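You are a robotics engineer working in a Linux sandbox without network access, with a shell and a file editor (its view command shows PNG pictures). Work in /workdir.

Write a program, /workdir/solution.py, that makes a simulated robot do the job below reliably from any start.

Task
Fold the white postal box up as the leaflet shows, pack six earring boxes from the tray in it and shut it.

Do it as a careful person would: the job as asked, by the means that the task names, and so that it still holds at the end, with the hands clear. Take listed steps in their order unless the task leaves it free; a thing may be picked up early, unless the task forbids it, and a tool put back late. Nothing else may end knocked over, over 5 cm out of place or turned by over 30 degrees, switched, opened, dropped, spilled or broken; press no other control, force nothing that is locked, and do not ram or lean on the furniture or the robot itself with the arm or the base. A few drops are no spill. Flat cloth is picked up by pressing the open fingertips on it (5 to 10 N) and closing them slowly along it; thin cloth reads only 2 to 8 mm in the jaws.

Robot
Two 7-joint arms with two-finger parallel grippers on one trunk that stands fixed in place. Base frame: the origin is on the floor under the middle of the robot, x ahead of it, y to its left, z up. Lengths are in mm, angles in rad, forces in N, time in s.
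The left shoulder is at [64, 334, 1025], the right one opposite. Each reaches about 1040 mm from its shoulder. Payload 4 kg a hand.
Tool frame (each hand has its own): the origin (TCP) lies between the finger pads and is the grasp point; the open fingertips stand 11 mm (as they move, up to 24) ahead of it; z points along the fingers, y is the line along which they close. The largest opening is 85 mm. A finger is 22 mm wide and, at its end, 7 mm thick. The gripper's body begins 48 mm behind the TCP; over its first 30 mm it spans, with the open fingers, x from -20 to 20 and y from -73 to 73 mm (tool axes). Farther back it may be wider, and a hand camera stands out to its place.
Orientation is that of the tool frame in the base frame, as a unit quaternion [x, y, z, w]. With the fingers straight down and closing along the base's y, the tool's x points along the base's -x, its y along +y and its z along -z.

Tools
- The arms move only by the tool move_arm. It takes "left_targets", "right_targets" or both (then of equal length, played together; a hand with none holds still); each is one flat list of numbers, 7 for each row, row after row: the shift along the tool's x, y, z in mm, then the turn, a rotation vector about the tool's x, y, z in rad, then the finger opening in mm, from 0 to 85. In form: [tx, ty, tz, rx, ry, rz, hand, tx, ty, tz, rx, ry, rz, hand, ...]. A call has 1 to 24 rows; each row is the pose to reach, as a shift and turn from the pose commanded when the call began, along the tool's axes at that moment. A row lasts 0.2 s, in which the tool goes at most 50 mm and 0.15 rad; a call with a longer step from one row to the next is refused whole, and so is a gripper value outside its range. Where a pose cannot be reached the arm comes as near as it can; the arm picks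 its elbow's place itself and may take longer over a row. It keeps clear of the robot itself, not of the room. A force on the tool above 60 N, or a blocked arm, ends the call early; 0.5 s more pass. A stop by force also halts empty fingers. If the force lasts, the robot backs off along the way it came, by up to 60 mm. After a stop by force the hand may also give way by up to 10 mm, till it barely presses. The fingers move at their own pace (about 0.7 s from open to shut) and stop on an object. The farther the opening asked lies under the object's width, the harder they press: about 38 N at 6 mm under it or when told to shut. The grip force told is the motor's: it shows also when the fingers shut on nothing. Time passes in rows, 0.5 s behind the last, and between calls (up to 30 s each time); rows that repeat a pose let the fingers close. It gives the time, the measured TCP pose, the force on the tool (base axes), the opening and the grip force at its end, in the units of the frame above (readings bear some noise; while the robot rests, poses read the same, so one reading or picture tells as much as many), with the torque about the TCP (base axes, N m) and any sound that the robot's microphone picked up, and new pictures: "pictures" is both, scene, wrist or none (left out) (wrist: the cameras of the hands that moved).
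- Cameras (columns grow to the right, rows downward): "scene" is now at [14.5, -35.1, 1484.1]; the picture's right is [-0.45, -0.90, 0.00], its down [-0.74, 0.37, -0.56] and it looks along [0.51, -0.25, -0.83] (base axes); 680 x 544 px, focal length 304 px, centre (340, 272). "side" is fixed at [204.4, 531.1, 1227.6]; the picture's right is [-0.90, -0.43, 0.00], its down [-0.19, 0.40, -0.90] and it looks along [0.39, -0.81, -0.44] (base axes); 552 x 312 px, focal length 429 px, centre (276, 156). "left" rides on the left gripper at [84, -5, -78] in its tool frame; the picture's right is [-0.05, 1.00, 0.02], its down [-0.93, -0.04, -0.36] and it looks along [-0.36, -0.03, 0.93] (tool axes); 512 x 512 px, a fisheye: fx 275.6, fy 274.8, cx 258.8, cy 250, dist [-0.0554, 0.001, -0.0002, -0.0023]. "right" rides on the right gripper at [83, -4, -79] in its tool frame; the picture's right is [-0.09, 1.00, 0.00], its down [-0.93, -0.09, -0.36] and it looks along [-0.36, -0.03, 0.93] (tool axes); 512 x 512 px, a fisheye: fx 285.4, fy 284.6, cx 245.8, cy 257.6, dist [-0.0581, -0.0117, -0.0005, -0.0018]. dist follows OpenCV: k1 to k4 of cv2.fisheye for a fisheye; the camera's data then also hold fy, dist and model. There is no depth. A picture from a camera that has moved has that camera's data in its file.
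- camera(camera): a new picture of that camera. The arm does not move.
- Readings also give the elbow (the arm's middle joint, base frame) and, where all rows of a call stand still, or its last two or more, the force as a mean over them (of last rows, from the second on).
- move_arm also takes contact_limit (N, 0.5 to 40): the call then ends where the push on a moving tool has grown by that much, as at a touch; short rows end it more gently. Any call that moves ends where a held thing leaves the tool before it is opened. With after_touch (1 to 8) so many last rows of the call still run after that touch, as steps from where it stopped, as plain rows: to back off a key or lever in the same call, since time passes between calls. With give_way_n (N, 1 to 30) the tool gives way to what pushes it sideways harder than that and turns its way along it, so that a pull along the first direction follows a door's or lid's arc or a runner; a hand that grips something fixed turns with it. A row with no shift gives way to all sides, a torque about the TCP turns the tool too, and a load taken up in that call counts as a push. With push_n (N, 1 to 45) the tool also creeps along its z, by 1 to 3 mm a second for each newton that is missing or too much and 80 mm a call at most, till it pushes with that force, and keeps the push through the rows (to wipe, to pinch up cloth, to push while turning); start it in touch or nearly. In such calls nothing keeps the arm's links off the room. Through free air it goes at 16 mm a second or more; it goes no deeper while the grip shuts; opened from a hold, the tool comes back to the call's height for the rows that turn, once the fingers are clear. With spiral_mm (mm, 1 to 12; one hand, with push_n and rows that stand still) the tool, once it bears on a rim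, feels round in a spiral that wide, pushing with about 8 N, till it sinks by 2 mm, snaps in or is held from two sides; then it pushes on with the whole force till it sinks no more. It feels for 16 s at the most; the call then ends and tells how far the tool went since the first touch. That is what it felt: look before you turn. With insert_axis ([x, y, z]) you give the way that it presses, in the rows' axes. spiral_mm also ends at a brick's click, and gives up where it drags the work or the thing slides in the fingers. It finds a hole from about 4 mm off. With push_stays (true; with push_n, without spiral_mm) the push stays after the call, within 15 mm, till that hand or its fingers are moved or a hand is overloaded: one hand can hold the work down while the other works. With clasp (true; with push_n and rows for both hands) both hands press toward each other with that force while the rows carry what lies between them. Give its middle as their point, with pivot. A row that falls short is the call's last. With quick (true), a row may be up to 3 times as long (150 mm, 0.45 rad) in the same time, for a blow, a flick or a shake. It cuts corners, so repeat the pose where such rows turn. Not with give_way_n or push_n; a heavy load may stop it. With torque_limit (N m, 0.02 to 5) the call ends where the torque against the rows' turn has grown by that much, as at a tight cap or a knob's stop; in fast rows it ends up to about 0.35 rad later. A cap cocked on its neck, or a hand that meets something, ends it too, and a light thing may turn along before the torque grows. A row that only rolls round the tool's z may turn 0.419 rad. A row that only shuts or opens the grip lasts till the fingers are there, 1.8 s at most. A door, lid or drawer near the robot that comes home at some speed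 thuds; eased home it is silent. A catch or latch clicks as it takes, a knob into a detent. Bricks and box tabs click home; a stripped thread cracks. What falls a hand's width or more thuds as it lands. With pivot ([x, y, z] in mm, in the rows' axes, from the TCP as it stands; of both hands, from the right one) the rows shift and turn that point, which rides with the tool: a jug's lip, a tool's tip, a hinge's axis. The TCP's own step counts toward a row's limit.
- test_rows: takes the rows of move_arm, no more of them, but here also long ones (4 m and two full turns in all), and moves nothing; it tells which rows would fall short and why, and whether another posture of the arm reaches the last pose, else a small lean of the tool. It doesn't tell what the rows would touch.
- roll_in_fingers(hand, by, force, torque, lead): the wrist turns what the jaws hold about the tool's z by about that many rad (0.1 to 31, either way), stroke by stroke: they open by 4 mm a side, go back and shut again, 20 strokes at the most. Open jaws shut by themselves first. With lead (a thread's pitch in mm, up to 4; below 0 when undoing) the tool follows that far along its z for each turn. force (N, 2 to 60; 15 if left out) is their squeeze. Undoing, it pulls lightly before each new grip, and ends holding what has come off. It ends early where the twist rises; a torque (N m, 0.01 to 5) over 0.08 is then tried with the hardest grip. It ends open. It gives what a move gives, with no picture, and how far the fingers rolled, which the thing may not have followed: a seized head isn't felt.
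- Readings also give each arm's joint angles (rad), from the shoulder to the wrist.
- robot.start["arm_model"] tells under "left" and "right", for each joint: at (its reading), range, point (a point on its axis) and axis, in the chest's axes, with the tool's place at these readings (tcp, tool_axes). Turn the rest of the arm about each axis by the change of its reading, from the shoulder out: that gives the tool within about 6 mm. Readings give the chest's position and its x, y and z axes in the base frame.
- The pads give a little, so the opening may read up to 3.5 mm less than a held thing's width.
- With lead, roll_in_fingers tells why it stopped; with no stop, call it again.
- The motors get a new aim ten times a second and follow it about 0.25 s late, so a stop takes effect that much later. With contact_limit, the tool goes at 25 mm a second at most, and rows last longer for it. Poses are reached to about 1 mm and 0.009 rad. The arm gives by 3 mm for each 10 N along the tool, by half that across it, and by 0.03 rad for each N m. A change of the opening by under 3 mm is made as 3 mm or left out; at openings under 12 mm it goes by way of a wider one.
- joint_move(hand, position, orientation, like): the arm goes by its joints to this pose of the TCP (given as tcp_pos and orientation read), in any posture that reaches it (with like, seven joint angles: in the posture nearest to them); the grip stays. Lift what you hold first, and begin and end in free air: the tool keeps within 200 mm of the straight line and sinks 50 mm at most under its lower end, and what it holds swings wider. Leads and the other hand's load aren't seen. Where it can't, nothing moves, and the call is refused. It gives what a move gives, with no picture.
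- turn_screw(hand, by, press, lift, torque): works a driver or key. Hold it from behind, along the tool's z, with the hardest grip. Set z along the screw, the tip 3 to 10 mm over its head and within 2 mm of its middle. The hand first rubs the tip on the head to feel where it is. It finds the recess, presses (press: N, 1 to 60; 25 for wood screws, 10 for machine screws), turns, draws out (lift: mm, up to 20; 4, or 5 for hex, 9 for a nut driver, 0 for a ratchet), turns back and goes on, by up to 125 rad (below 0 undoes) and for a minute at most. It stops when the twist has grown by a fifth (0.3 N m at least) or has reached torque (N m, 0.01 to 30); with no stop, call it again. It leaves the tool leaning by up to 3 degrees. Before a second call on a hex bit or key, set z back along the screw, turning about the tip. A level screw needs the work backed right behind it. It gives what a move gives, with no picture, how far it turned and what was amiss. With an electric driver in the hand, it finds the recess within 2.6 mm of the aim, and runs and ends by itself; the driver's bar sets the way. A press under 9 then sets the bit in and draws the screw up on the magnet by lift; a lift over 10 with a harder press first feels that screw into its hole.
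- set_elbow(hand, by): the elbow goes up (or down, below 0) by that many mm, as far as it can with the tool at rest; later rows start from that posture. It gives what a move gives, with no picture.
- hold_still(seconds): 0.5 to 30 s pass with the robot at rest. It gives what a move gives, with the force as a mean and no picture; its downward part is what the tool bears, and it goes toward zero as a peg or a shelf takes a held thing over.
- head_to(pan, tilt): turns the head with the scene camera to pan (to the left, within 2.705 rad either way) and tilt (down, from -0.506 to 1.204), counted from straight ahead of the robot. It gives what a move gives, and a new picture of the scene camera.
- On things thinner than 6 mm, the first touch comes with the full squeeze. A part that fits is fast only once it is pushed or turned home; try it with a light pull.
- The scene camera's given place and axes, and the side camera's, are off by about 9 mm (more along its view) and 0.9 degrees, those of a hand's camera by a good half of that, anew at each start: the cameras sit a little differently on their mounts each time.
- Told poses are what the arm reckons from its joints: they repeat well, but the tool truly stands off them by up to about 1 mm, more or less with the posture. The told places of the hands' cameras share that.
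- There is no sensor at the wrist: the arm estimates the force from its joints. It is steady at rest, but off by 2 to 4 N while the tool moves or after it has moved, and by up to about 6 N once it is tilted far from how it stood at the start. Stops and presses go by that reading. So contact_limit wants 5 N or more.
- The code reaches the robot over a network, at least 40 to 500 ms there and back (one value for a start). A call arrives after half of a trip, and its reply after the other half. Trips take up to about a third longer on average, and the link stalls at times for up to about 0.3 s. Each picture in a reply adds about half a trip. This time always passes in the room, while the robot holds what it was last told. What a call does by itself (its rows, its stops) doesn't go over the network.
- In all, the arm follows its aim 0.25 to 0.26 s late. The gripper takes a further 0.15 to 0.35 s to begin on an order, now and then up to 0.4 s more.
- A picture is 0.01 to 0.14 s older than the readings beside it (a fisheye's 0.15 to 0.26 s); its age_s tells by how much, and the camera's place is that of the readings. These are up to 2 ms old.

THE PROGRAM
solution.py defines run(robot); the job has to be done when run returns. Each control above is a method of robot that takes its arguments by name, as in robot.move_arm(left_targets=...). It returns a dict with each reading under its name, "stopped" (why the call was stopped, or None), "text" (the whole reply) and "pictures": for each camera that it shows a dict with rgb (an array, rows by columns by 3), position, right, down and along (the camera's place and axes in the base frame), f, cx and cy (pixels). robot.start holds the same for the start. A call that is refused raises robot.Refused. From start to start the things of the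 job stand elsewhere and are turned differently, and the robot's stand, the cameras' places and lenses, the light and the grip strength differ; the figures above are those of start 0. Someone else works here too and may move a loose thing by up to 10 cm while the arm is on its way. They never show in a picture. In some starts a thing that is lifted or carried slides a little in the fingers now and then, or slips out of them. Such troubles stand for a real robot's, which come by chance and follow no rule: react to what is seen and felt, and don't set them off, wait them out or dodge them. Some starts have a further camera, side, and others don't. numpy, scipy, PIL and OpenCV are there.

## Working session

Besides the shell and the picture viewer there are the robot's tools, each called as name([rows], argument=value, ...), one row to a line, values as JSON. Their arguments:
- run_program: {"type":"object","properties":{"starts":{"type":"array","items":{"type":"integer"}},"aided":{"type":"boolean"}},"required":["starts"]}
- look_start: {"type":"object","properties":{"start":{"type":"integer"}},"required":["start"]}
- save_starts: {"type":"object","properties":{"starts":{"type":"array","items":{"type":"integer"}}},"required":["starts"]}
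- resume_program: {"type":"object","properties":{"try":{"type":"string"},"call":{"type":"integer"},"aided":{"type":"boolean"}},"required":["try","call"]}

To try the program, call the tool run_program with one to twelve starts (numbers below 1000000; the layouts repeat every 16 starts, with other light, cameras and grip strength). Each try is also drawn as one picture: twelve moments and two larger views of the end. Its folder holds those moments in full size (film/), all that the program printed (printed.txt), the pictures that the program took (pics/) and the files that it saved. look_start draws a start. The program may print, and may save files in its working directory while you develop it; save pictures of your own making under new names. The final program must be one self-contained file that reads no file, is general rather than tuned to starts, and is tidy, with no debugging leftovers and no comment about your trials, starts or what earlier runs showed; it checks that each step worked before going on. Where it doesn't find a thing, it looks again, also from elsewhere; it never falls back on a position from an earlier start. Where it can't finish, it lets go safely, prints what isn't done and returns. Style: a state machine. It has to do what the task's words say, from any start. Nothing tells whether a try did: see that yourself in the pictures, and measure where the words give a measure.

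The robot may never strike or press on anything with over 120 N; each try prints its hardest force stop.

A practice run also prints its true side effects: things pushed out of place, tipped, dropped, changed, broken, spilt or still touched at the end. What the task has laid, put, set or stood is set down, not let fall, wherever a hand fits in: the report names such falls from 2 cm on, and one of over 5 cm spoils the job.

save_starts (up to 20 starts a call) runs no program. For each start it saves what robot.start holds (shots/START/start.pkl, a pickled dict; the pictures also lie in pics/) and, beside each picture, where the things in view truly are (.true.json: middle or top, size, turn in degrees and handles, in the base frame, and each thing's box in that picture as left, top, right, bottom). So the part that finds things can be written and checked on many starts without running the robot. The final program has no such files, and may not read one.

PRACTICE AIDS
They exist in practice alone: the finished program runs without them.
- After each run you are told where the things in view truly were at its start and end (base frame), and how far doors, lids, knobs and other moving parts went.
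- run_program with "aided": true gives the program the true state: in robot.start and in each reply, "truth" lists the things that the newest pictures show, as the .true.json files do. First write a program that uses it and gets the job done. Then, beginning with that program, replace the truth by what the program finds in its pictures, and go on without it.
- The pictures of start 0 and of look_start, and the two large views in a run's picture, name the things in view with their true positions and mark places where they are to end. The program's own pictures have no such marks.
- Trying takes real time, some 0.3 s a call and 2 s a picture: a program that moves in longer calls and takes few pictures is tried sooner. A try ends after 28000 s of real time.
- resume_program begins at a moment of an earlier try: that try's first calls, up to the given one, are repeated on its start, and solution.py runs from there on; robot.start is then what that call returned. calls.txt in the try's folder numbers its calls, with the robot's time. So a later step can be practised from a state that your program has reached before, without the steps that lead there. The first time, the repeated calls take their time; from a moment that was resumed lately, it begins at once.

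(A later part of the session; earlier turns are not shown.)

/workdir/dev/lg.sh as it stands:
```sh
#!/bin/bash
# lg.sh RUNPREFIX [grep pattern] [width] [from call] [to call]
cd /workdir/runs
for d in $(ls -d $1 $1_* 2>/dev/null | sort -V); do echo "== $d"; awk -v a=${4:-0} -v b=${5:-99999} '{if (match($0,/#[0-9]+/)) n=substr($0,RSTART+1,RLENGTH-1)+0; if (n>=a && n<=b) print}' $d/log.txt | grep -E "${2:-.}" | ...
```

run_program(starts=[7,1,3,5,6,8], aided=true)

```text
start 7: the program ran to its end; ended at 1095 s after 566 calls; force stops 0; side effects: none; picture: runs/048_start7/film.png
truly, at the start (base frame, mm): white postal box middle [608.0, -100.0, 734.0], turned 5.0 degrees; earring box middle [533.0, -395.0, 744.0], turned 91.0 degrees; white postal box inside top [607.0, -99.0, 735.0], turned 5.0 degrees; earring box middle [530.0, -317.0, 744.0], turned -156.0 degrees; earring box middle [598.0, -316.0, 744.0], turned -173.0 degrees; earring box middle [590.0, -392.0, 744.0], turned 79.0 degrees; earring box middle [684.0, -392.0, 744.0], turned 172.0 degrees; earring box middle [656.0, -300.0, 744.0], turned 166.0 degrees; white postal box left back ear middle [491.0, -23.0, 734.0], turned to 0.0 degrees (shut 90.0, open 0.0); white postal box left side middle [498.0, -110.0, 734.0], turned to 0.0 degrees (shut 90.0, open 0.0); white postal box left lid wing middle [492.0, 63.0, 734.0], turned to 0.0 degrees (shut 90.0, open 0.0); white postal box left front ear middle [506.0, -198.0, 734.0], turned to 0.0 degrees (shut 90.0, open 0.0); white postal box back wall middle [600.0, -13.0, 734.0], turned to -0.0 degrees (shut 90.0, open 0.0); white postal box lid middle [593.0, 69.0, 734.0], turned to -0.0 degrees (shut 90.0, open 0.0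); tray middle [604.0, -344.0, 738.0], turned 90.0 degrees; spray bottle trigger middle [210.0, -706.0, 978.0], turned to -0.0 degrees (shut 0.0, open 20.0)
truly, at the end (base frame, mm): white postal box middle [540.0, -45.0, 734.0], turned -11.0 degrees; earring box middle [494.0, -8.0, 743.0], turned 79.0 degrees; white postal box inside top [540.0, -44.0, 735.0], turned -11.0 degrees; earring box middle [592.0, -28.0, 743.0], turned 169.0 degrees; earring box middle [484.0, -54.0, 743.0], turned 78.0 degrees; earring box middle [583.0, -72.0, 743.0], turned 168.0 degrees; earring box middle [534.0, -71.0, 743.0], turned 80.0 degrees; earring box middle [544.0, -16.0, 743.0], turned 169.0 degrees; white postal box wall top middle [527.0, -110.0, 771.0], turned to 88.2 degrees (shut 90.0, open 0.0); white postal box left lid wing middle [483.0, 107.0, 812.0], turned to 97.2 degrees (shut 90.0, open 0.0); white postal box left side middle [450.0, -28.0, 753.0], turned to 91.5 degrees (shut 90.0, open 0.0); white postal box left back ear middle [482.0, 28.0, 752.0], turned to 102.4 degrees (shut 90.0, open 0.0); white postal box left front ear middle [460.0, -97.0, 752.0], turned to 89.5 degrees (shut 90.0, open 0.0); white postal box lid middle [568.0, 97.0, 800.0], turned to 4.0 degrees (shut 90.0, open 0.0); white postal box inner wall middle [528.0, -106.0, 753.0], turned to 90.7 degrees (shut 90.0, open 0.0); white postal box front wall middle [526.0, -113.0, 753.0], turned to 89.2 degrees (shut 90.0, open 0.0)
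truly, parts that move: white postal box left back ear turns from 90 (shut) to 0 (open) degrees: 0 at the start, -68.3 to 172 on the way, 102.4 at the end; white postal box left side turns from 90 (shut) to 0 (open) degrees: 0 at the start, 0 to 157.1 on the way, 91.5 at the end; white postal box left lid wing turns from 90 (shut) to 0 (open) degrees: 0 at the start, 0 to 162.7 on the way, 97.2 at the end; white postal box left front ear turns from 90 (shut) to 0 (open) degrees: 0 at the start, -68.4 to 161.3 on the way, 89.5 at the end; white postal box back wall turns from 90 (shut) to 0 (open) degrees: -0 at the start, -0 to 44 on the way, 38.3 at the end; white postal box lid turns from 90 (shut) to 0 (open) degrees: -0 at the start, -0.1 to 17.1 on the way, 4 at the end; spray bottle trigger turns from 0 (shut) to 20 (open) degrees: -0 at the start, -0 to -0 on the way, -0 at the end; white postal box lid flap turns from 90 (shut) to 0 (open) degrees: 0 at the start, 0 to 92.5 on the way, 53.5 at the end
pick_case: the box is not as expected
pick_case: the box is not as expected
pick_case: the box is not as expected
pick_case: the box is not as expected
pick_case: the box is not as expected
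pick_case: the box is not as expected
pick_case: the box is not as expected

start 1: the program ran to its end; ended at 1155 s after 568 calls; force stops 0; side effects: none; picture: runs/048_start1/film.png
truly, at the start (base frame, mm): white postal box middle [412.0, -138.0, 739.0], turned -90.0 degrees; earring box middle [409.0, -324.0, 749.0], turned -1.0 degrees; white postal box inside top [414.0, -138.0, 740.0], turned -90.0 degrees; earring box middle [477.0, -338.0, 749.0], turned 33.0 degrees; earring box middle [410.0, -404.0, 749.0], turned 84.0 degrees; earring box middle [473.0, -401.0, 749.0], turned -71.0 degrees; earring box middle [570.0, -402.0, 749.0], turned -66.0 degrees; earring box middle [556.0, -318.0, 749.0], turned 87.0 degrees; white postal box left side middle [412.0, -28.0, 739.0], turned to 0.0 degrees (shut 90.0, open 0.0); white postal box left front ear middle [323.0, -29.0, 739.0], turned to 0.0 degrees (shut 90.0, open 0.0); white postal box left back ear middle [499.0, -28.0, 739.0], turned to 0.0 degrees (shut 90.0, open 0.0); white postal box front wall middle [325.0, -139.0, 739.0], turned to -0.0 degrees (shut 90.0, open 0.0); white postal box wall top middle [303.0, -139.0, 739.0], turned to -0.0 degrees (shut 90.0, open 0.0); white postal box inner wall middle [281.0, -139.0, 739.0], turned to 0.0 degrees (shut 90.0, open 0.0); white postal box back wall middle [500.0, -138.0, 739.0], turned to -0.0 degrees (shut 90.0, open 0.0); white postal box left lid wing middle [585.0, -37.0, 739.0], turned to 0.0 degrees (shut 90.0, open 0.0)
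truly, at the end (base frame, mm): white postal box middle [431.0, -46.0, 739.0], turned -8.0 degrees; earring box middle [385.0, -15.0, 748.0], turned -9.0 degrees; white postal box inside top [432.0, -44.0, 740.0], turned -8.0 degrees; earring box middle [484.0, -27.0, 748.0], turned -98.0 degrees; earring box middle [477.0, -72.0, 748.0], turned 82.0 degrees; earring box middle [379.0, -58.0, 748.0], turned -9.0 degrees; earring box middle [428.0, -69.0, 748.0], turned -8.0 degrees; earring box middle [409.0, -324.0, 749.0], turned -1.0 degrees; white postal box wall top middle [422.0, -111.0, 776.0], turned to 87.9 degrees (shut 90.0, open 0.0); white postal box left side middle [342.0, -33.0, 757.0], turned to 92.0 degrees (shut 90.0, open 0.0); white postal box left front ear middle [355.0, -101.0, 756.0], turned to 89.5 degrees (shut 90.0, open 0.0); white postal box inner wall middle [423.0, -108.0, 758.0], turned to 91.0 degrees (shut 90.0, open 0.0); white postal box front wall middle [421.0, -115.0, 757.0], turned to 89.2 degrees (shut 90.0, open 0.0); white postal box left lid wing middle [367.0, 100.0, 819.0], turned to 97.4 degrees (shut 90.0, open 0.0); white postal box left back ear middle [371.0, 25.0, 756.0], turned to 100.6 degrees (shut 90.0, open 0.0); white postal box lid middle [452.0, 95.0, 808.0], turned to 4.2 degrees (shut 90.0, open 0.0)
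truly, parts that move: white postal box left side turns from 90 (shut) to 0 (open) degrees: 0 at the start, 0 to 157.6 on the way, 92 at the end; white postal box left front ear turns from 90 (shut) to 0 (open) degrees: 0 at the start, -69.7 to 162.4 on the way, 89.5 at the end; white postal box left back ear turns from 90 (shut) to 0 (open) degrees: 0 at the start, -69.6 to 171 on the way, 100.6 at the end; white postal box front wall turns from 90 (shut) to 0 (open) degrees: -0 at the start, -0 to 91.4 on the way, 89.2 at the end; white postal box wall top turns from 90 (shut) to 0 (open) degrees: -0 at the start, -0 to 95.2 on the way, 87.9 at the end; white postal box inner wall turns from 90 (shut) to 0 (open) degrees: 0 at the start, 0 to 109.2 on the way, 91 at the end; white postal box back wall turns from 90 (shut) to 0 (open) degrees: -0 at the start, -0.1 to 44.3 on the way, 40.4 at the end; white postal box left lid wing turns from 90 (shut) to 0 (open) degrees: 0 at the start, 0 to 163 on the way, 97.4 at the end
pick_case: the box is not as expected
pick_case: the box is not as expected
pick_case: the box is not as expected
place_case: the box has moved
pick_case: the box is not as expected
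pick_case: the box is not as expected
pick_case: the box is not as expected

start 3: the program ran to its end; ended at 1162 s after 545 calls; force stops 0; side effects: none; picture: runs/048_start3/film.png
truly, at the start (base frame, mm): white postal box middle [513.0, 7.0, 738.0], turned 55.0 degrees; earring box middle [536.0, -227.0, 748.0], turned 33.0 degrees; white postal box inside top [512.0, 8.0, 739.0], turned 55.0 degrees; earring box middle [558.0, -303.0, 748.0], turned 161.0 degrees; earring box middle [475.0, -244.0, 748.0], turned 151.0 degrees; earring box middle [416.0, -245.0, 748.0], turned -91.0 degrees; earring box middle [418.0, -309.0, 748.0], turned 170.0 degrees; earring box middle [478.0, -329.0, 748.0], turned 105.0 degrees; white postal box left back ear middle [379.0, -34.0, 738.0], turned to 0.0 degrees (shut 90.0, open 0.0); white postal box left lid wing middle [314.0, 23.0, 738.0], turned to 0.0 degrees (shut 90.0, open 0.0); white postal box back wall middle [441.0, 57.0, 738.0], turned to -0.0 degrees (shut 90.0, open 0.0); white postal box left side middle [451.0, -84.0, 738.0], turned to 0.0 degrees (shut 90.0, open 0.0); white postal box lid middle [373.0, 104.0, 738.0], turned to -0.0 degrees (shut 90.0, open 0.0); white postal box lid flap middle [309.0, 148.0, 738.0], turned to 0.0 degrees (shut 90.0, open 0.0); white postal box left front ear middle [523.0, -134.0, 738.0], turned to 0.0 degrees (shut 90.0, open 0.0); white postal box right back ear middle [504.0, 147.0, 738.0], turned to 0.0 degrees (shut 90.0, open 0.0)
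truly, at the end (base frame, mm): white postal box middle [451.0, -10.0, 738.0], turned -2.0 degrees; earring box middle [402.0, 18.0, 747.0], turned 88.0 degrees; white postal box inside top [451.0, -9.0, 739.0], turned -2.0 degrees; earring box middle [501.0, 15.0, 747.0], turned 88.0 degrees; earring box middle [400.0, -27.0, 747.0], turned 88.0 degrees; earring box middle [499.0, -29.0, 747.0], turned -2.0 degrees; earring box middle [450.0, -36.0, 747.0], turned -1.0 degrees; earring box middle [452.0, 21.0, 747.0], turned 178.0 degrees; white postal box lid middle [451.0, -3.0, 775.0], turned to 93.4 degrees (shut 90.0, open 0.0); white postal box wall top middle [449.0, -76.0, 775.0], turned to 90.6 degrees (shut 90.0, open 0.0); white postal box left lid wing middle [366.0, -3.0, 762.0], turned to 96.7 degrees (shut 90.0, open 0.0); white postal box lid flap middle [449.0, -68.0, 761.0], turned to 85.5 degrees (shut 90.0, open 0.0); white postal box inner wall middle [449.0, -73.0, 757.0], turned to 88.3 degrees (shut 90.0, open 0.0); white postal box left side middle [360.0, -7.0, 757.0], turned to 90.8 degrees (shut 90.0, open 0.0); white postal box front wall middle [449.0, -80.0, 757.0], turned to 89.2 degrees (shut 90.0, open 0.0); white postal box back wall middle [454.0, 60.0, 757.0], turned to 86.3 degrees (shut 90.0, open 0.0)
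truly, parts that move: white postal box left back ear turns from 90 (shut) to 0 (open) degrees: 0 at the start, -67.7 to 172 on the way, 102.5 at the end; white postal box left lid wing turns from 90 (shut) to 0 (open) degrees: 0 at the start, 0 to 161.8 on the way, 96.7 at the end; white postal box back wall turns from 90 (shut) to 0 (open) degrees: -0 at the start, -0.1 to 91.3 on the way, 86.3 at the end; white postal box left side turns from 90 (shut) to 0 (open) degrees: 0 at the start, 0 to 157 on the way, 90.8 at the end; white postal box lid turns from 90 (shut) to 0 (open) degrees: -0 at the start, -0 to 93.4 on the way, 93.4 at the end; white postal box lid flap turns from 90 (shut) to 0 (open) degrees: 0 at the start, 0 to 98.2 on the way, 85.5 at the end; white postal box left front ear turns from 90 (shut) to 0 (open) degrees: 0 at the start, -67.7 to 162 on the way, 89.5 at the end; white postal box right back ear turns from 90 (shut) to 0 (open) degrees: 0 at the start, -64.3 to 169.4 on the way, 98.7 at the end
The box is folded, packed with six earring boxes and shut.

start 5: the program ran to its end; ended at 821 s after 373 calls; force stops 0; side effects: none; picture: runs/048_start5/film.png
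truly, at the start (base frame, mm): white postal box middle [524.0, -84.0, 734.0], turned -100.0 degrees; earring box middle [656.0, -356.0, 745.0], turned -78.0 degrees; white postal box inside top [526.0, -85.0, 736.0], turned -100.0 degrees; earring box middle [650.0, -285.0, 745.0], turned 166.0 degrees; earring box middle [580.0, -302.0, 745.0], turned -144.0 degrees; earring box middle [507.0, -340.0, 745.0], turned -140.0 degrees; earring box middle [583.0, -395.0, 745.0], turned 169.0 degrees; earring box middle [525.0, -401.0, 745.0], turned -113.0 degrees; white postal box inner wall middle [395.0, -62.0, 734.0], turned to 0.0 degrees (shut 90.0, open 0.0); white postal box wall top middle [416.0, -66.0, 734.0], turned to -0.0 degrees (shut 90.0, open 0.0); white postal box front wall middle [437.0, -70.0, 734.0], turned to -0.0 degrees (shut 90.0, open 0.0); white postal box left front ear middle [455.0, 39.0, 734.0], turned to 0.0 degrees (shut 90.0, open 0.0); white postal box right front ear middle [418.0, -178.0, 734.0], turned to 0.0 degrees (shut 90.0, open 0.0); white postal box left side middle [542.0, 24.0, 734.0], turned to 0.0 degrees (shut 90.0, open 0.0); white postal box right side middle [505.0, -193.0, 734.0], turned to 0.0 degrees (shut 90.0, open 0.0); tray middle [585.0, -347.0, 738.0], turned 105.0 degrees
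truly, at the end (base frame, mm): white postal box middle [454.0, -73.0, 734.0], turned -1.0 degrees; earring box middle [656.0, -356.0, 745.0], turned -78.0 degrees; white postal box inside top [454.0, -72.0, 736.0], turned -1.0 degrees; earring box middle [650.0, -285.0, 745.0], turned 166.0 degrees; earring box middle [580.0, -302.0, 745.0], turned -144.0 degrees; earring box middle [507.0, -340.0, 745.0], turned -140.0 degrees; earring box middle [583.0, -395.0, 745.0], turned 169.0 degrees; earring box middle [525.0, -401.0, 745.0], turned -113.0 degrees; grooved roller middle [427.0, 331.0, 761.0], turned -92.0 degrees; plain roller middle [498.0, 337.0, 761.0], turned -92.0 degrees; pressure screw middle [577.0, 329.0, 761.0], turned -92.0 degrees; white postal box lid flap middle [458.0, 116.0, 860.0], turned to 53.4 degrees (shut 90.0, open 0.0); bridge nut middle [402.0, 514.0, 740.0], turned -92.0 degrees; hand wheel middle [611.0, 239.0, 790.0], turned 88.0 degrees; bridge plate middle [479.0, 543.0, 739.0], turned -92.0 degrees; pressure screw middle [638.0, 326.0, 761.0], turned -92.0 degrees
truly, parts that move: white postal box inner wall turns from 90 (shut) to 0 (open) degrees: 0 at the start, 0 to 108.9 on the way, 91.3 at the end; white postal box wall top turns from 90 (shut) to 0 (open) degrees: -0 at the start, -0 to 92.8 on the way, 87.6 at the end; white postal box front wall turns from 90 (shut) to 0 (open) degrees: -0 at the start, -0 to 91.4 on the way, 89.2 at the end; white postal box left front ear turns from 90 (shut) to 0 (open) degrees: 0 at the start, -66.5 to 161.5 on the way, 89.5 at the end; white postal box right front ear turns from 90 (shut) to 0 (open) degrees: 0 at the start, -28.6 to 156.9 on the way, 89.4 at the end; white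 postal box left side turns from 90 (shut) to 0 (open) degrees: 0 at the start, 0 to 156.6 on the way, 92 at the end; white postal box right side turns from 90 (shut) to 0 (open) degrees: 0 at the start, 0 to 146.4 on the way, 88.8 at the end; white postal box left back ear turns from 90 (shut) to 0 (open) degrees: 0 at the start, -66.4 to 171.2 on the way, 101.7 at the end
pick_case: the box is not as expected
pick_case: the box is not as expected
pick_case: the box is not as expected
pick_case: the box is not as expected
pick_case: the box is not as expected
Not done: pick case, place case, shut lid, check lid. 0 of six earring boxes are packed.

start 6: the program ran to its end; ended at 1235 s after 632 calls; force stops 0; side effects: none; picture: runs/048_start6/film.png
truly, at the start (base frame, mm): white postal box middle [444.0, -15.0, 736.0], turned -102.0 degrees; earring box middle [650.0, -321.0, 747.0], turned -96.0 degrees; white postal box inside top [446.0, -16.0, 738.0], turned -102.0 degrees; earring box middle [577.0, -262.0, 747.0], turned -82.0 degrees; earring box middle [653.0, -251.0, 747.0], turned -142.0 degrees; earring box middle [497.0, -304.0, 747.0], turned 122.0 degrees; earring box middle [526.0, -367.0, 747.0], turned -119.0 degrees; earring box middle [594.0, -353.0, 747.0], turned 123.0 degrees; white postal box front wall middle [358.0, 3.0, 736.0], turned to -0.0 degrees (shut 90.0, open 0.0); white postal box wall top middle [337.0, 7.0, 736.0], turned to -0.0 degrees (shut 90.0, open 0.0); white postal box inner wall middle [316.0, 12.0, 736.0], turned to 0.0 degrees (shut 90.0, open 0.0); white postal box left front ear middle [380.0, 110.0, 736.0], turned to 0.0 degrees (shut 90.0, open 0.0); white postal box left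 side middle [467.0, 92.0, 736.0], turned to 0.0 degrees (shut 90.0, open 0.0); white postal box right front ear middle [335.0, -105.0, 736.0], turned to 0.0 degrees (shut 90.0, open 0.0); white postal box right side middle [422.0, -123.0, 736.0], turned to 0.0 degrees (shut 90.0, open 0.0); white postal box back wall middle [530.0, -33.0, 736.0], turned to -0.0 degrees (shut 90.0, open 0.0)
truly, at the end (base frame, mm): white postal box middle [442.0, -95.0, 736.0], turned -1.0 degrees; earring box middle [393.0, -68.0, 746.0], turned -92.0 degrees; white postal box inside top [443.0, -94.0, 738.0], turned -1.0 degrees; earring box middle [494.0, -68.0, 746.0], turned -92.0 degrees; earring box middle [391.0, -112.0, 746.0], turned 88.0 degrees; earring box middle [491.0, -116.0, 746.0], turned -91.0 degrees; earring box middle [442.0, -121.0, 746.0], turned 89.0 degrees; earring box middle [443.0, -66.0, 746.0], turned 178.0 degrees; pressure screw middle [480.0, 325.0, 763.0], turned -84.0 degrees; plain roller middle [401.0, 322.0, 763.0], turned -84.0 degrees; grooved roller middle [332.0, 306.0, 763.0], turned -84.0 degrees; pressure screw middle [541.0, 331.0, 763.0], turned -84.0 degrees; hand wheel middle [526.0, 241.0, 792.0], turned 96.0 degrees; bridge plate middle [353.0, 523.0, 741.0], turned -84.0 degrees; bridge nut middle [281.0, 484.0, 742.0], turned -84.0 degrees; white postal box wall top middle [441.0, -161.0, 773.0], turned to 91.0 degrees (shut 90.0, open 0.0)
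truly, parts that move: white postal box front wall turns from 90 (shut) to 0 (open) degrees: -0 at the start, -0 to 91 on the way, 89.2 at the end; white postal box wall top turns from 90 (shut) to 0 (open) degrees: -0 at the start, -0 to 98.2 on the way, 91 at the end; white postal box inner wall turns from 90 (shut) to 0 (open) degrees: 0 at the start, 0 to 105.9 on the way, 87.9 at the end; white postal box left front ear turns from 90 (shut) to 0 (open) degrees: 0 at the start, -65.1 to 161.6 on the way, 89.5 at the end; white postal box left side turns from 90 (shut) to 0 (open) degrees: 0 at the start, 0 to 156.1 on the way, 91.8 at the end; white postal box right front ear turns from 90 (shut) to 0 (open) degrees: 0 at the start, -69.6 to 157.1 on the way, 89.5 at the end; white postal box right side turns from 90 (shut) to 0 (open) degrees: 0 at the start, 0 to 157.5 on the way, 90.1 at the end; white postal box back wall turns from 90 (shut) to 0 (open) degrees: -0 at the start, -0.2 to 91.8 on the way, 51.8 at the end
roll_front: the inner wall has not come over
check_lid: row 1 steps farther than a row can; nothing moved
recover: the box is not in sight
recover: the box is not in sight
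recover: the box is not in sight
recover: the box is not in sight
Not done: check lid. 6 of six earring boxes are packed.

start 8: the program ran to its end; ended at 1060 s after 551 calls; force stops 0; side effects: none; picture: runs/048_start8/film.png
truly, at the start (base frame, mm): white postal box middle [513.0, -67.0, 735.0], turned -105.0 degrees; earring box middle [539.0, -295.0, 746.0], turned -64.0 degrees; white postal box inside top [515.0, -67.0, 737.0], turned -105.0 degrees; earring box middle [672.0, -381.0, 746.0], turned -88.0 degrees; earring box middle [608.0, -366.0, 746.0], turned 10.0 degrees; earring box middle [599.0, -297.0, 746.0], turned 29.0 degrees; earring box middle [692.0, -311.0, 746.0], turned -168.0 degrees; earring box middle [540.0, -363.0, 746.0], turned 76.0 degrees; white postal box left front ear middle [456.0, 62.0, 735.0], turned to 0.0 degrees (shut 90.0, open 0.0); white postal box left side middle [541.0, 40.0, 735.0], turned to 0.0 degrees (shut 90.0, open 0.0); white postal box front wall middle [428.0, -45.0, 735.0], turned to -0.0 degrees (shut 90.0, open 0.0); white postal box wall top middle [407.0, -39.0, 735.0], turned to -0.0 degrees (shut 90.0, open 0.0); white postal box inner wall middle [387.0, -34.0, 735.0], turned to 0.0 degrees (shut 90.0, open 0.0); white postal box left back ear middle [625.0, 17.0, 735.0], turned to 0.0 degrees (shut 90.0, open 0.0); white postal box back wall middle [598.0, -89.0, 735.0], turned to -0.0 degrees (shut 90.0, open 0.0); white postal box right front ear middle [400.0, -151.0, 735.0], turned to 0.0 degrees (shut 90.0, open 0.0)
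truly, at the end (base frame, mm): white postal box middle [452.0, -61.0, 735.0], turned -1.0 degrees; earring box middle [402.0, -35.0, 745.0], turned -1.0 degrees; white postal box inside top [452.0, -59.0, 737.0], turned -1.0 degrees; earring box middle [501.0, -34.0, 745.0], turned 89.0 degrees; earring box middle [401.0, -78.0, 745.0], turned 179.0 degrees; earring box middle [501.0, -81.0, 745.0], turned 179.0 degrees; earring box middle [450.0, -86.0, 745.0], turned 89.0 degrees; earring box middle [452.0, -31.0, 745.0], turned -91.0 degrees; white postal box lid middle [452.0, -53.0, 772.0], turned to 94.4 degrees (shut 90.0, open 0.0); white postal box wall top middle [451.0, -127.0, 772.0], turned to 88.5 degrees (shut 90.0, open 0.0); white postal box lid flap middle [451.0, -118.0, 757.0], turned to 84.7 degrees (shut 90.0, open 0.0); white postal box inner wall middle [451.0, -123.0, 754.0], turned to 90.4 degrees (shut 90.0, open 0.0); white postal box front wall middle [451.0, -130.0, 754.0], turned to 89.1 degrees (shut 90.0, open 0.0); white postal box left lid wing middle [367.0, -55.0, 758.0], turned to 96.3 degrees (shut 90.0, open 0.0); white postal box left front ear middle [382.0, -126.0, 754.0], turned to 89.5 degrees (shut 90.0, open 0.0); white postal box left side middle [361.0, -60.0, 754.0], turned to 90.1 degrees (shut 90.0, open 0.0)
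truly, parts that move: white postal box left front ear turns from 90 (shut) to 0 (open) degrees: 0 at the start, -55.9 to 158.5 on the way, 89.5 at the end; white postal box left side turns from 90 (shut) to 0 (open) degrees: 0 at the start, 0 to 153.4 on the way, 90.1 at the end; white postal box front wall turns from 90 (shut) to 0 (open) degrees: -0 at the start, -0 to 91.3 on the way, 89.1 at the end; white postal box wall top turns from 90 (shut) to 0 (open) degrees: -0 at the start, -0 to 98.5 on the way, 88.5 at the end; white postal box inner wall turns from 90 (shut) to 0 (open) degrees: 0 at the start, 0 to 108 on the way, 90.4 at the end; white postal box left back ear turns from 90 (shut) to 0 (open) degrees: 0 at the start, -55.9 to 171.7 on the way, 101.7 at the end; white postal box back wall turns from 90 (shut) to 0 (open) degrees: -0 at the start, -0.1 to 91.2 on the way, 86.5 at the end; white postal box right front ear turns from 90 (shut) to 0 (open) degrees: 0 at the start, -27.9 to 156.2 on the way, 89.4 at the end
The box is folded, packed with six earring boxes and shut.
```

```bash
cd /workdir/dev; ./lg.sh 048 'TROUBLE|   at|FAIL' 200 | uniq | head -70; ./lg.sh 048 'inspect' 90 | grep -E '==|angles=\{\}' | sed -E 's/ inspect shares=//; s/ angles=\{\}//; s/\|\|.*//' | tr '\n' ';' | fold -w 3000
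```

```text
== 048_start1
#346 TROUBLE text=the box is not as expected ERR 0.1,-2.5,-0.7
 at [('pick_case', 1353), ('inspect', 896)]
#390 TROUBLE text=the box is not as expected ERR -0.9,-1.3,-0.1
 at [('pick_case', 1353), ('inspect', 896)]
#427 TROUBLE text=the box is not as expected ERR -1.3,-0.9,-0.2
 at [('pick_case', 1353), ('inspect', 896)]
#451 TROUBLE text=the box has moved ERR 17.4,-44,5.7
 at [('place_case', 1418), ('confirm', 871)]
#494 TROUBLE text=the box is not as expected ERR -1.3,-1.9,-0.4
 at [('pick_case', 1353), ('inspect', 896)]
#531 TROUBLE text=the box is not as expected ERR -1.6,-1.6,-0.3
 at [('pick_case', 1353), ('inspect', 896)]
#568 TROUBLE text=the box is not as expected ERR -0.8,-0.5,-0.5
 at [('pick_case', 1353), ('inspect', 896)]
== 048_start3
== 048_start5
#344 TROUBLE text=the box is not as expected ERR 0.9,1.3,-0.4
 at [('pick_case', 1353), ('inspect', 896)]
#351 TROUBLE text=the box is not as expected ERR 1.4,-2.3,-0.4
 at [('pick_case', 1353), ('inspect', 896)]
#358 TROUBLE text=the box is not as expected ERR 1.4,-2.4,-0.3
 at [('pick_case', 1353), ('inspect', 896)]
#365 TROUBLE text=the box is not as expected ERR 1.4,-2.4,-0.4
 at [('pick_case', 1353), ('inspect', 896)]
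#372 TROUBLE text=the box is not as expected ERR 1.4,-2.4,-0.3
 at [('pick_case', 1353), ('inspect', 896)]
== 048_start6
#183 TROUBLE text=the inner wall has not come over ERR -0.4,0.4,-0.8
 at [('roll_front', 1246)]
#593 TROUBLE text=row 1 steps farther than a row can; nothing moved ERR 0.9,-2.2,-0.5 || {x=442 tuck=55 lid=60.5 back=77.2}
 at [('check_lid', 1466), ('aside', 921), ('aside', 737), ('glide', 709), ('together', 685), ('play', 664), ('call', 1561), ('call', 68), ('_answer', 54)]
#605 TROUBLE text=the box is not in sight ERR 0.9,-2.2,-0.5
 at [('recover', 1496), ('find_box', 859)]
#614 TROUBLE text=the box is not in sight ERR 0.9,-2.2,-0.5
 at [('recover', 1496), ('find_box', 859)]
#623 TROUBLE text=the box is not in sight ERR 0.9,-2.2,-0.5
 at [('recover', 1496), ('find_box', 859)]
#632 TROUBLE text=the box is not in sight ERR 0.9,-2.2,-0.5
 at [('recover', 1496), ('find_box', 859)]
== 048_start7
#435 TROUBLE text=the box is not as expected ERR -0.5,-0.9,-0.6
 at [('pick_case', 1353), ('inspect', 896)]
#472 TROUBLE text=the box is not as expected ERR -2.6,-0.8,-0.5
 at [('pick_case', 1353), ('inspect', 896)]
#508 TROUBLE text=the box is not as expected ERR -2.6,-0.9,-0.5
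 at [('pick_case', 1353), ('inspect', 896)]
#515 TROUBLE text=the box is not as expected ERR -1,-0.7,-0.4
 at [('pick_case', 1353), ('inspect', 896)]
#522 TROUBLE text=the box is not as expected ERR -1.1,-0.7,-0.4
 at [('pick_case', 1353), ('inspect', 896)]
#559 TROUBLE text=the box is not as expected ERR -3.3,-1.8,-0.5
 at [('pick_case', 1353), ('inspect', 896)]
#566 TROUBLE text=the box is not as expected ERR -1,-0.7,-0.4
 at [('pick_case', 1353), ('inspect', 896)]
== 048_start8
== 048_start1;#79[0.77] ERR 1,0,0;#213[0.73] ERR 0,0,0;#346[0.45, 0.07] ERR 0.1,-2.5,-0.7 ;#353[0.45, 0.18] ERR 0.1,-4.7,-1.5;#390[0.44, 0.1] ERR -0.9,-1.3,-0.1;#397[0.46, 0.07] ERR 0.4,-4.1,-1.5;#427[0.42, 0.09] ERR -1.3,-0.9,-0.2;#434[0.48, 0.17] ERR 0.2,-4.4,-1.5;#465[0.48, 0.07] ERR 0.3,-3.3,-1.6;#494[0.45, 0.08] ERR -1.3,-1.9,-0.4;#501[0.46, 0.09] ERR 0.7,-3.5,-1.3;#531[0.44, 0.07] ERR -1.6,-1.6,-0.3;#538[0.47, 0.06] ERR 0.7,-3.3,-1.4;#568[0.44, 0.08] ERR -0.8,-0.5,-0.5;== 048_start3;#78[0.78] ERR 0,1,0;#332[0.62, 0.13] ERR 0.6,-0.4,0.2 ;#365[0.58, 0.09] ERR -0.6,-0.9,-0.1;#394[0.59, 0.08] ERR -0.6,-0.6,-0.1;#423[0.59, 0.06] ERR -0.8,-1.2,-0.1;#452[0.62, 0.09] ERR -0.9,-1.3,0.2;#482[0.6, 0.07] ERR -1.2,-0.2,-0.1;#511[0.61, 0.07] ERR -1.3,-0.9,0;== 048_start5;#79[0.72] ERR 0,2,0;#267[0.54, 0.03] ERR -2,0,0 ;#344[0.42, 0.06] ERR 0.9,1.3,-0.4;#351[0.4, 0.07] ERR 1.4,-2.3,-0.4;#358[0.44, 0.05] ERR 1.4,-2.4,-0.3;#365[0.42, 0.06] ERR 1.4,-2.4,-0.4;#372[0.44, 0.07] ERR 1.4,-2.4,-0.3;== 048_start6;#78[0.76] ERR 0,0,0 ;#236[0.65] ERR 1,1,0 ;#359[0.68, 0.16] ERR -1,0,0 ;#379[0.67, 0.2] ERR -1,-2.1,-0.1 ;#412[0.65, 0.05] ERR -0.5,-2.7,-0.1;#442[0.62, 0.03] ERR 0.6,-1.3,-0.1;#471[0.57, 0.14] ERR 0.3,-2.7,-0.1;#502[0.58, 0.06] ERR -0.2,-3,-0.3;#531[0.57, 0.04] ERR -0.3,-0.9,-0.2;#562[0.54, 0.1] ERR -1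,-1.3,-0;== 048_start7;#79[0.73] ERR 1,1,0;#209[0.57] ERR -2,0,0 ;#343[0.45, 0.16] ERR -0.9,-0.2,-0 ;#376[0.5, 0.13] ERR -2.3,0.2,-0.1;#405[0.46, 0.14] ERR -3.4,0.9,-0.2;#435[0.44, 0.15] ERR -0.5,-0.9,-0.6;#442[0.46, 0.15] ERR -0.9,-0,-0.5;#472[0.44, 0.15] ERR -2.6,-0.8,-0.5;#479[0.47, 0.12] ERR -0.8,-0,-0.4;#508[0.44, 0.16] ERR -2.6,-0.9,-0.5;#515[0.44, 0.14] ERR -1,-0.7,-0.4;#522[0.45, 0.15] ERR -1.1,-0.7,-0.4;#529[0.48, 0.14] ERR -1.1,-0.8,-0.4;#559[0.44, 0.14] ERR -3.3,-1.8,-0.5;#566[0.42, 0.12] ERR -1,-0.7,-0.4;== 048_start8;#79[0.74] ERR 0,0,0;#333[0.62, 0.06] ERR -0.8,0.1,0.3 ;#369[0.64, 0.05] ERR -1.8,-1,0.3;#396[0.66, 0.07] ERR -1.7,-1.4,0.3;#425[0.66, 0.06] ERR -1.5,-2,0.3;#454[0.63, 0.08] ERR -1.8,-2,0.3;#486[0.65, 0.08] ERR -2.1,-1.2,0.3;#516[0.65, 0.06] ERR -1.9,-1.7,0.4;
```

```bash
cd /workdir/dev; cat sv.py; python3 sv.py 048_start5 351 048_start7 566; ./lg.sh 048_start6 . 230 562 600; ./lg.sh 048_start6 . 200 170 215; ./lg.sh 048_start1 . 200 434 466
```

```text
"""sv.py RUN n n n ... [RUN n ...] : draw the views at these call numbers (believed angles, pose fitted); -r raw; -s small"""
import sys
exec(open('/workdir/dev/devlib.py').read())
a=[x for x in sys.argv[1:] if not x.startswith('-')]
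ims=[]; count=sum(x.isdigit() for x in a)
for x in a:
    if not x.isdigit():
        V=views(x)
        if not count: print(' '.join(f"{d['n']}{d['name'][0]}" for d in V))
        continue
    d=min(V,key=lambda d:abs(d['n']-int(x)))
    s=1.5 if count<3 and '-s' not in sys.argv else 1
    if '-r' in sys.argv:
        im=cv2.resize(d['view'].rgb.astype(np.uint8),None,fx=s,fy=s); im=im[::-1,::-1] if 'dist' in d['pic'] else im
    else:
        box=Box(**d['box'])
        b,sh=fit_box(box,[d['view']],dict(x=20,y=20,yaw=5))
        print(d['n'],round(sh,2),[float(round(b[k]-box[k],1)) for k in('x','y','yaw')])
        im=draw(b,d['view'],s)
    if d['name']=='scene' and '-f' not in sys.argv:
        c=(d['view'].project(Box(**d['box']).at(70,0,60))*s).astype(int); r=int(110*s)
        im=cv2.resize(im[max(0,c[1]-r):c[1]+r,max(0,c[0]-r):c[0]+r],(int(512*s),)*2,interpolation=cv2.INTER_CUBIC)
    ims.append(im)
if ims: save(ims)
351 0.42 [-1.2, 0.3, 0.0]
566 0.47 [-0.8, -0.9, -0.1]
== 048_start6
#562 inspect shares=[0.54, 0.1] angles={} ERR -1,-1.3,-0
#562 count inside=[[30, -51, -1], [-18, -49, -1], [32, -0, -1], [-25, -0, 2], [27, 51, -1], [-16, 51, -1]] ERR -0.1,-2.4,-0.2
#562 STATE name=shut_lid ERR -0.1,-2.4,-0.2
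#566 room now=7 best=5.5 goal=[445 -95 90] ERR -0.1,-2.4,-0.2
#569 inspect shares=[0.6, 0.24] angles={back=38.4 lid=4.9} ERR -0.1,-2.4,-0.2
#573 confirm share=0.72 moved=0.73 ERR -1,-1.9,-0.1
#576 side held | r [-21.6 -91 28.8] e=[-0.5 0.4 -0.2] f=[0.8 -1.9 1.1] g=3.1 || {x=442 y=-95 rs=90.2}
#582 half | l [6.7 0.6 98 ] e=[-0.6 0.5 -0.9] f=[1 0 1.4] g=49.9 | r [-21.5 -91.2 28.8] e=[-0.3 0.5 2.8] f=[0.3 -2.2 4.9] g=2.9 || {x=443 lid=47.6}
#587 low | l [-10.5 -0 66.9] e=[0 -0.1 -1 ] f=[0.8 0.3 1.8] g=49.9 | r [-110.7 0.5 55.6] e=[-0.5 0.3 0.2] f=[1.3 -0.8 2.3] g=48.9 || {lid=72.7 back=91.3}
#588 pushed | l [-9.7 -0.1 67.9] e=[0.1 0.7 -0 ] f=[0 2 2.3] g=49.9 | r [-69.8 0.8 42.6] e=[-0.9 -0.8 -0.4] f=[1.5 -5.1 0.2] g=48.9 || {tuck=92.3 lid=74.4}
#589 in | l [-12.9 -0.5 62.1] e=[0.5 2.7 9.2] f=[-2.9 8.4 18.1] g=51.5 | r [-70 1.5 41.8] e=[-1.6 -1 -1.2] f=[0.6 -4.7 -0.8] g=48.9 || {tuck=95.2 lid=75.9}
#591 shut | l [-13.7 -1 61.8] e=[0 0 0] f=[-4.8 11.6 30.4] g=52.8 | r [-95.3 0.7 50 ] e=[-0.7 0.7 0.6] f=[1 -0.2 -0.1] g=48.9 || {top=90.3 inner=88.7}
#591 STATE name=check_lid ERR -0.1,-2.2,-0.5
 #592 note: ['stopped in row 3 (left hand): the held thing left the tool; the commanded pose is now the measured one']
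#593 TROUBLE text=row 1 steps farther than a row can; nothing moved ERR 0.9,-2.2,-0.5 || {x=442 tuck=55 lid=60.5 back=77.2}
 at [('check_lid', 1466), ('aside', 921), ('aside', 737), ('glide', 709), ('together', 685), ('play', 664), ('call', 1561), ('call', 68), ('_answer', 54)]
#593 STATE name=recover ERR 0.9,-2.2,-0.5
#599 found score=0.69 share=0.30 ERR 0.9,-2.2,-0.5
== 048_start6
#170 confirm share=0.93 moved=0.96 ERR 0.5,-0.2,-0.8
#175 hold | l [48.9 -1 6 ] e=[0 0 0] f=[-1.1 4.7 40.9] g=0
#183 rolled | r [-64.4 -2.4 7.5] e=[2.4 1.5 4.5] f=[0.3 1.2 9 ] g=36.4 || {y=-62 top=76.4 front=83.6 inner=16.9 rfe=93.8}
#183 TROUBLE text=the inner wall has not come over ERR -0.4,0.4,-0.8
 at [('roll_front', 1246)]
#183 STATE name=recover ERR -0.4,0.4,-0.8
#190 found score=0.59 share=0.67 ERR -0.4,-24.6,0.2 || {y=-37 yaw=88}
#190 STATE name=roll_front ERR 1.6,-0.7,-0.1
#194 confirm share=0.90 moved=1.25 ERR 1.6,-0.7,-0.1 || {rs=93.5 inner=10.1}
#199 hold | l [49 -0.3 6.1] e=[0 0 0] f=[-1.9 3.8 40.8] g=0 || {x=444 front=51.7}
 #205 note: ['stopped in row 13 (right hand): the held thing left the tool; the commanded pose is now the measured one']
 #206 note: ['stopped in row 14 (right hand): the held thing left the tool; the commanded pose is now the measured one']
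#208 rolled | r [-67 -0.1 4.1] e=[0.1 -1 1.1] f=[-0.2 1.6 4 ] g=9.1 || {y=-38 inner=103.8 front=89.7 lfe=89.5 rfe=89.5}
#209 STATE name=lock_front ERR -0.5,0.8,-0.4 || {inner=100.8 top=77.8}
 #215 note: ['heard: click, click']
#215 locked clicks=2 | r [-62.5 -0.5 39.3] e=[0.5 1.5 10.3] f=[-4.3 -2.3 20.7] g=0 || {top=91.6 inner=87.3 front=90.7 rs=91.9}
== 048_start1
#434 inspect shares=[0.48, 0.17] angles={} ERR 0.2,-4.4,-1.5
#434 count inside=[[29, -49, 1], [27, 51, 0]] ERR -0.6,-2,-0.3
#441 case grip=[556.7 -317.9 -94.1] case=[557.2 -316.8 -3.4] misfit=0.08 ERR -0.6,-2,-0.3
#445 ground | r [-221.6 -118.6 4.8] e=[0.6 -0.1 2.7] f=[-0.4 0.6 7.8] g=50.8
#447 gripped force=8 | r [-221.9 -117.2 5.6] e=[-0.8 -0.3 -0.8] f=[0.9 1.2 2.6] g=39.2
#447 STATE name=place_case ERR -0.6,-2,-0.3
#449 carried force=8.9 | r [-17 51.8 47.4] e=[-1.8 -1 0 ] f=[1.4 -0.1 -1.1] g=38.9 || {x=432 y=-46 yaw=82}
#451 confirm share=0.00 moved=0.00 ERR 17.4,-44,5.7
#451 TROUBLE text=the box has moved ERR 17.4,-44,5.7
 at [('place_case', 1418), ('confirm', 871)]
#451 STATE name=recover ERR 17.4,-44,5.7
#454 down | r [-222.5 -118.2 9.7] e=[-0.2 -0 2.8] f=[0.2 -1.5 3.9] g=39.2
#462 found score=0.70 share=0.86 ERR 17.4,-44,5.7
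#462 STATE name=pick_case ERR 0.3,-3.3,-1.6
#465 inspect shares=[0.48, 0.07] angles={} ERR 0.3,-3.3,-1.6
#465 count inside=[[28, -51, 1], [26, 50, -1]] ERR -1.3,-1.9,-0.3
```

View /tmp/m.png

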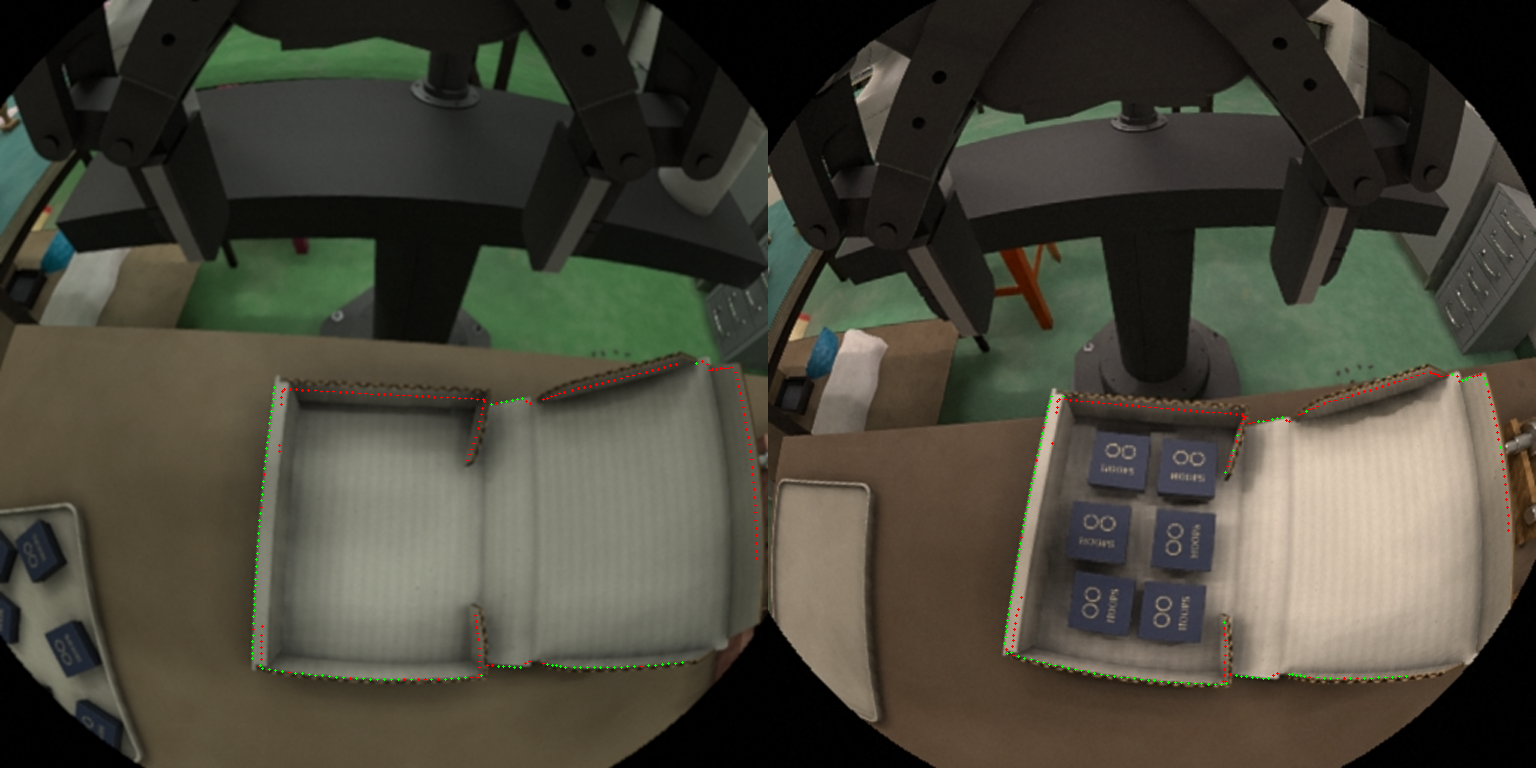

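```bash
cd /workdir/dev; cat devlib.py; ./lg.sh 048_start3 'low|pushed| in |shut |inspect' 200 515; ./lg.sh 048_start8 'low|pushed| in |shut |inspect' 200 520; ./lg.sh 048 'rolled' 170 | grep -v ==
```

```text
import pickle, json, time
for f in ('p0_head','p1_model','p2_vision','p3_search','p3_t_cases'): exec(open(f'/workdir/dev/{f}.py').read())
np.set_printoptions(suppress=True, precision=2, linewidth=200)
def view_of(reply, name, mount=None):
    solids=[]
    for h in HANDS:
        solids+=hand_solids(np.array(reply[h+'_tcp_pos']),Rotation.from_quat(reply[h+'_orientation']).as_matrix(),reply[h+'_finger_gap'],None if h==name else reply[h+'_elbow'])
    return View(reply['pictures'][name],name,mount,solids)
def draw(box, view, s=2, panels=None):
    im=cv2.resize(view.rgb.astype(np.uint8),None,fx=s,fy=s,interpolation=cv2.INTER_CUBIC)
    for name,flat,px,ac in visible_edges(box,view):
        seen,real=find_edges(view,px,ac,2.5)
        ok=real&(np.linalg.norm(seen-px,axis=1)<1.5)
        for p,r in zip(px,ok): cv2.circle(im,tuple(int(round((v+0.5)*s-0.5)) for v in p),1,(0,255,0) if r else (255,0,0),-1)
    return im[::-1,::-1] if 'dist' in view.data else im
def save(ims,path='/tmp/m.png',cols=3):
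    h=max(i.shape[0] for i in ims);w=max(i.shape[1] for i in ims);cols=min(cols,len(ims))
    W=np.zeros((h*((len(ims)+cols-1)//cols),w*cols,3),np.uint8)
    for k,i in enumerate(ims): W[(k//cols)*h:(k//cols)*h+i.shape[0],(k%cols)*w:(k%cols)*w+i.shape[1]]=i
    cv2.imwrite(path,W[:,:,::-1])
import glob
def views(run):
    out=[]
    with open(f'/workdir/runs/{run}/views.pkl','rb') as f:
        while True:
            try: d=pickle.load(f)
            except EOFError: break
            d['pic']['rgb']=cv2.imdecode(d['pic']['rgb'],1)
            d['view']=View(d['pic'],d['name'],d['mount'],d['hands'])
            out.append(d)
    return out
def states(run):
    return [(int(l.split()[0]),l.split()[1],pickle.loads(bytes.fromhex(l.split()[2]))) for l in open(f'/workdir/runs/{run}/states.txt')]
def survey(i):
    run=('041' if i<8 else '042')+f'_start{i}'
    V=views(run); S=states(run)[-1][2]
    for d in V: d['view'].remount(S['mounts'][d['name']])
    return V,Box(**S['box'])
SHORT = {'front wall': 'front', 'wall top': 'top', 'inner wall': 'inner', 'back wall': 'back', 'lid flap': 'tuck', 'left lid wing': 'left wing', 'right lid wing': 'right wing'}
def true_values(truth):
    T = {}
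    for t in truth or []:
        if t['name'] == 'white postal box': T.update(x=t['centre'][0], y=t['centre'][1], yaw=t['yaw'] + 90)
        elif 'now' in t and t['name'].startswith('white'): T[SHORT.get(t['name'][17:], t['name'][17:])] = t['now']
    return T
== 048_start3
#518 inspect shares=[0.66, 0.33] angles={back=39.9 lid=6.1} ERR -0.1,-1.3,0.1
#536 low | l [-10.1 -0.7 69.3] e=[0.7 0.2 1.4] f=[4.3 -0.1 2.7] g=50 | r [-110 0.4 55.2] e=[-0.4 1 -0.2] f=[1.4 1.3 1.5] g=50.4 || {lid=70.7 back=91.3}
#537 pushed | l [-9.6 -0.6 70 ] e=[0.6 0.7 2.1] f=[3.2 1.2 4.1] g=50 | r [-70 0.7 42.4] e=[-0.7 -1 -0.6] f=[-0.5 -1.9 -0.5] g=50 || {tuck=97.2}
#538 in | l [-14.2 -1 56.8] e=[1.1 1.3 3.8] f=[3.5 2.6 9.1] g=50.4 | r [-71 0.7 41.1] e=[-0.8 -2 -1.9] f=[-0.6 -3 -2 ] g=50 || {tuck=98.2 lid=80.6}
#540 shut | l [-17.5 0.3 47.1] e=[-0.3 -0.5 1.8] f=[3.6 -0.1 2.7] g=50 | r [-94.7 0.3 49.6] e=[-0.3 1.3 0.2] f=[-0.7 2.4 0.3] g=50.4 || {lid=92.3 tuck=86.9 back=87.4}
#545 inspect shares=[0.5] angles={lid=91.7} ERR 0.9,-0.2,-0.2 || {lid=93.4 tuck=85.5 back=86.3}
== 048_start8
#523 inspect shares=[0.63, 0.31] angles={back=39.8 lid=2.8} ERR -0.9,-1.7,0.2
#542 low | l [-9.5 -1.1 67.9] e=[1.1 0.9 0 ] f=[0.8 1.4 0.4] g=50 | r [-111 0.4 54.3] e=[-0.4 0 -1.1] f=[0.8 -0.5 -1.2] g=50 || {lid=71.7 back=91.2}
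#543 pushed | l [-9.1 -1 68.5] e=[1 1.3 0.6] f=[1.9 2.3 1.7] g=50 | r [-71.1 0.1 41.6] e=[-0.2 -2.1 -1.4] f=[0.8 -4.5 -2.3] g=49.6 || {tuck=93.9 lid=73.7 back=88.8}
#544 in | l [-13.7 -1 55.3] e=[1 1.8 2.4] f=[-0.3 4.2 7.5] g=50.4 | r [-71.7 0.7 40.7] e=[-0.8 -2.7 -2.3] f=[0 -5.2 -3.8] g=49.6 || {tuck=95.3 lid=82.2 back=90.9}
#546 shut | l [-16.6 -0.5 45.8] e=[0.5 0.4 0.5] f=[-1.7 1.2 4 ] g=50 | r [-95.6 0.2 48.5] e=[-0.2 0.4 -0.9] f=[-0.3 0 -1.5] g=50 || {lid=94 tuck=85 back=86.5}
#551 inspect shares=[0.46] angles={lid=93.1} ERR 0.3,0.5,0.4
#185 rolled | r [-67.5 -1.9 5.5] e=[1.9 -1.6 2.5] f=[1.9 -1.6 5.9] g=9.2 || {x=452 y=-72 inner=109.2 front=89.9 top=71 rfe=89.5 lfe=89.5}
#182 rolled | r [-67.7 -0.6 3.6] e=[0.6 -1.7 0.6] f=[1.3 -1.2 4.4] g=9.2 || {x=454 y=-9 inner=108.7 front=89.9 top=71.5 rfe=89.5 lfe=89.5}
#184 rolled | r [-68.6 -1.2 3.9] e=[1.1 -2.6 0.9] f=[1.4 -3.6 4.6] g=9.4 || {y=-59 inner=108.9 front=89.9 top=71.3 rfe=89.5 lfe=89.5}
#183 rolled | r [-64.4 -2.4 7.5] e=[2.4 1.5 4.5] f=[0.3 1.2 9 ] g=36.4 || {y=-62 top=76.4 front=83.6 inner=16.9 rfe=93.8}
#208 rolled | r [-67 -0.1 4.1] e=[0.1 -1 1.1] f=[-0.2 1.6 4 ] g=9.1 || {y=-38 inner=103.8 front=89.7 lfe=89.5 rfe=89.5}
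#181 rolled | r [-68.7 -2.2 5.4] e=[2.1 -2.8 2.4] f=[-1.3 -4 4.8] g=9.6 || {y=-58 inner=100.3 front=90 top=80.4 lfe=89.5 rfe=89.5}
#186 rolled | r [-66.9 -0.3 3.8] e=[0.3 -0.9 0.8] f=[0.3 0 0.4] g=9.2 || {y=-57 inner=108 front=89.9 top=72.3 lfe=89.5 rfe=89.5}
```

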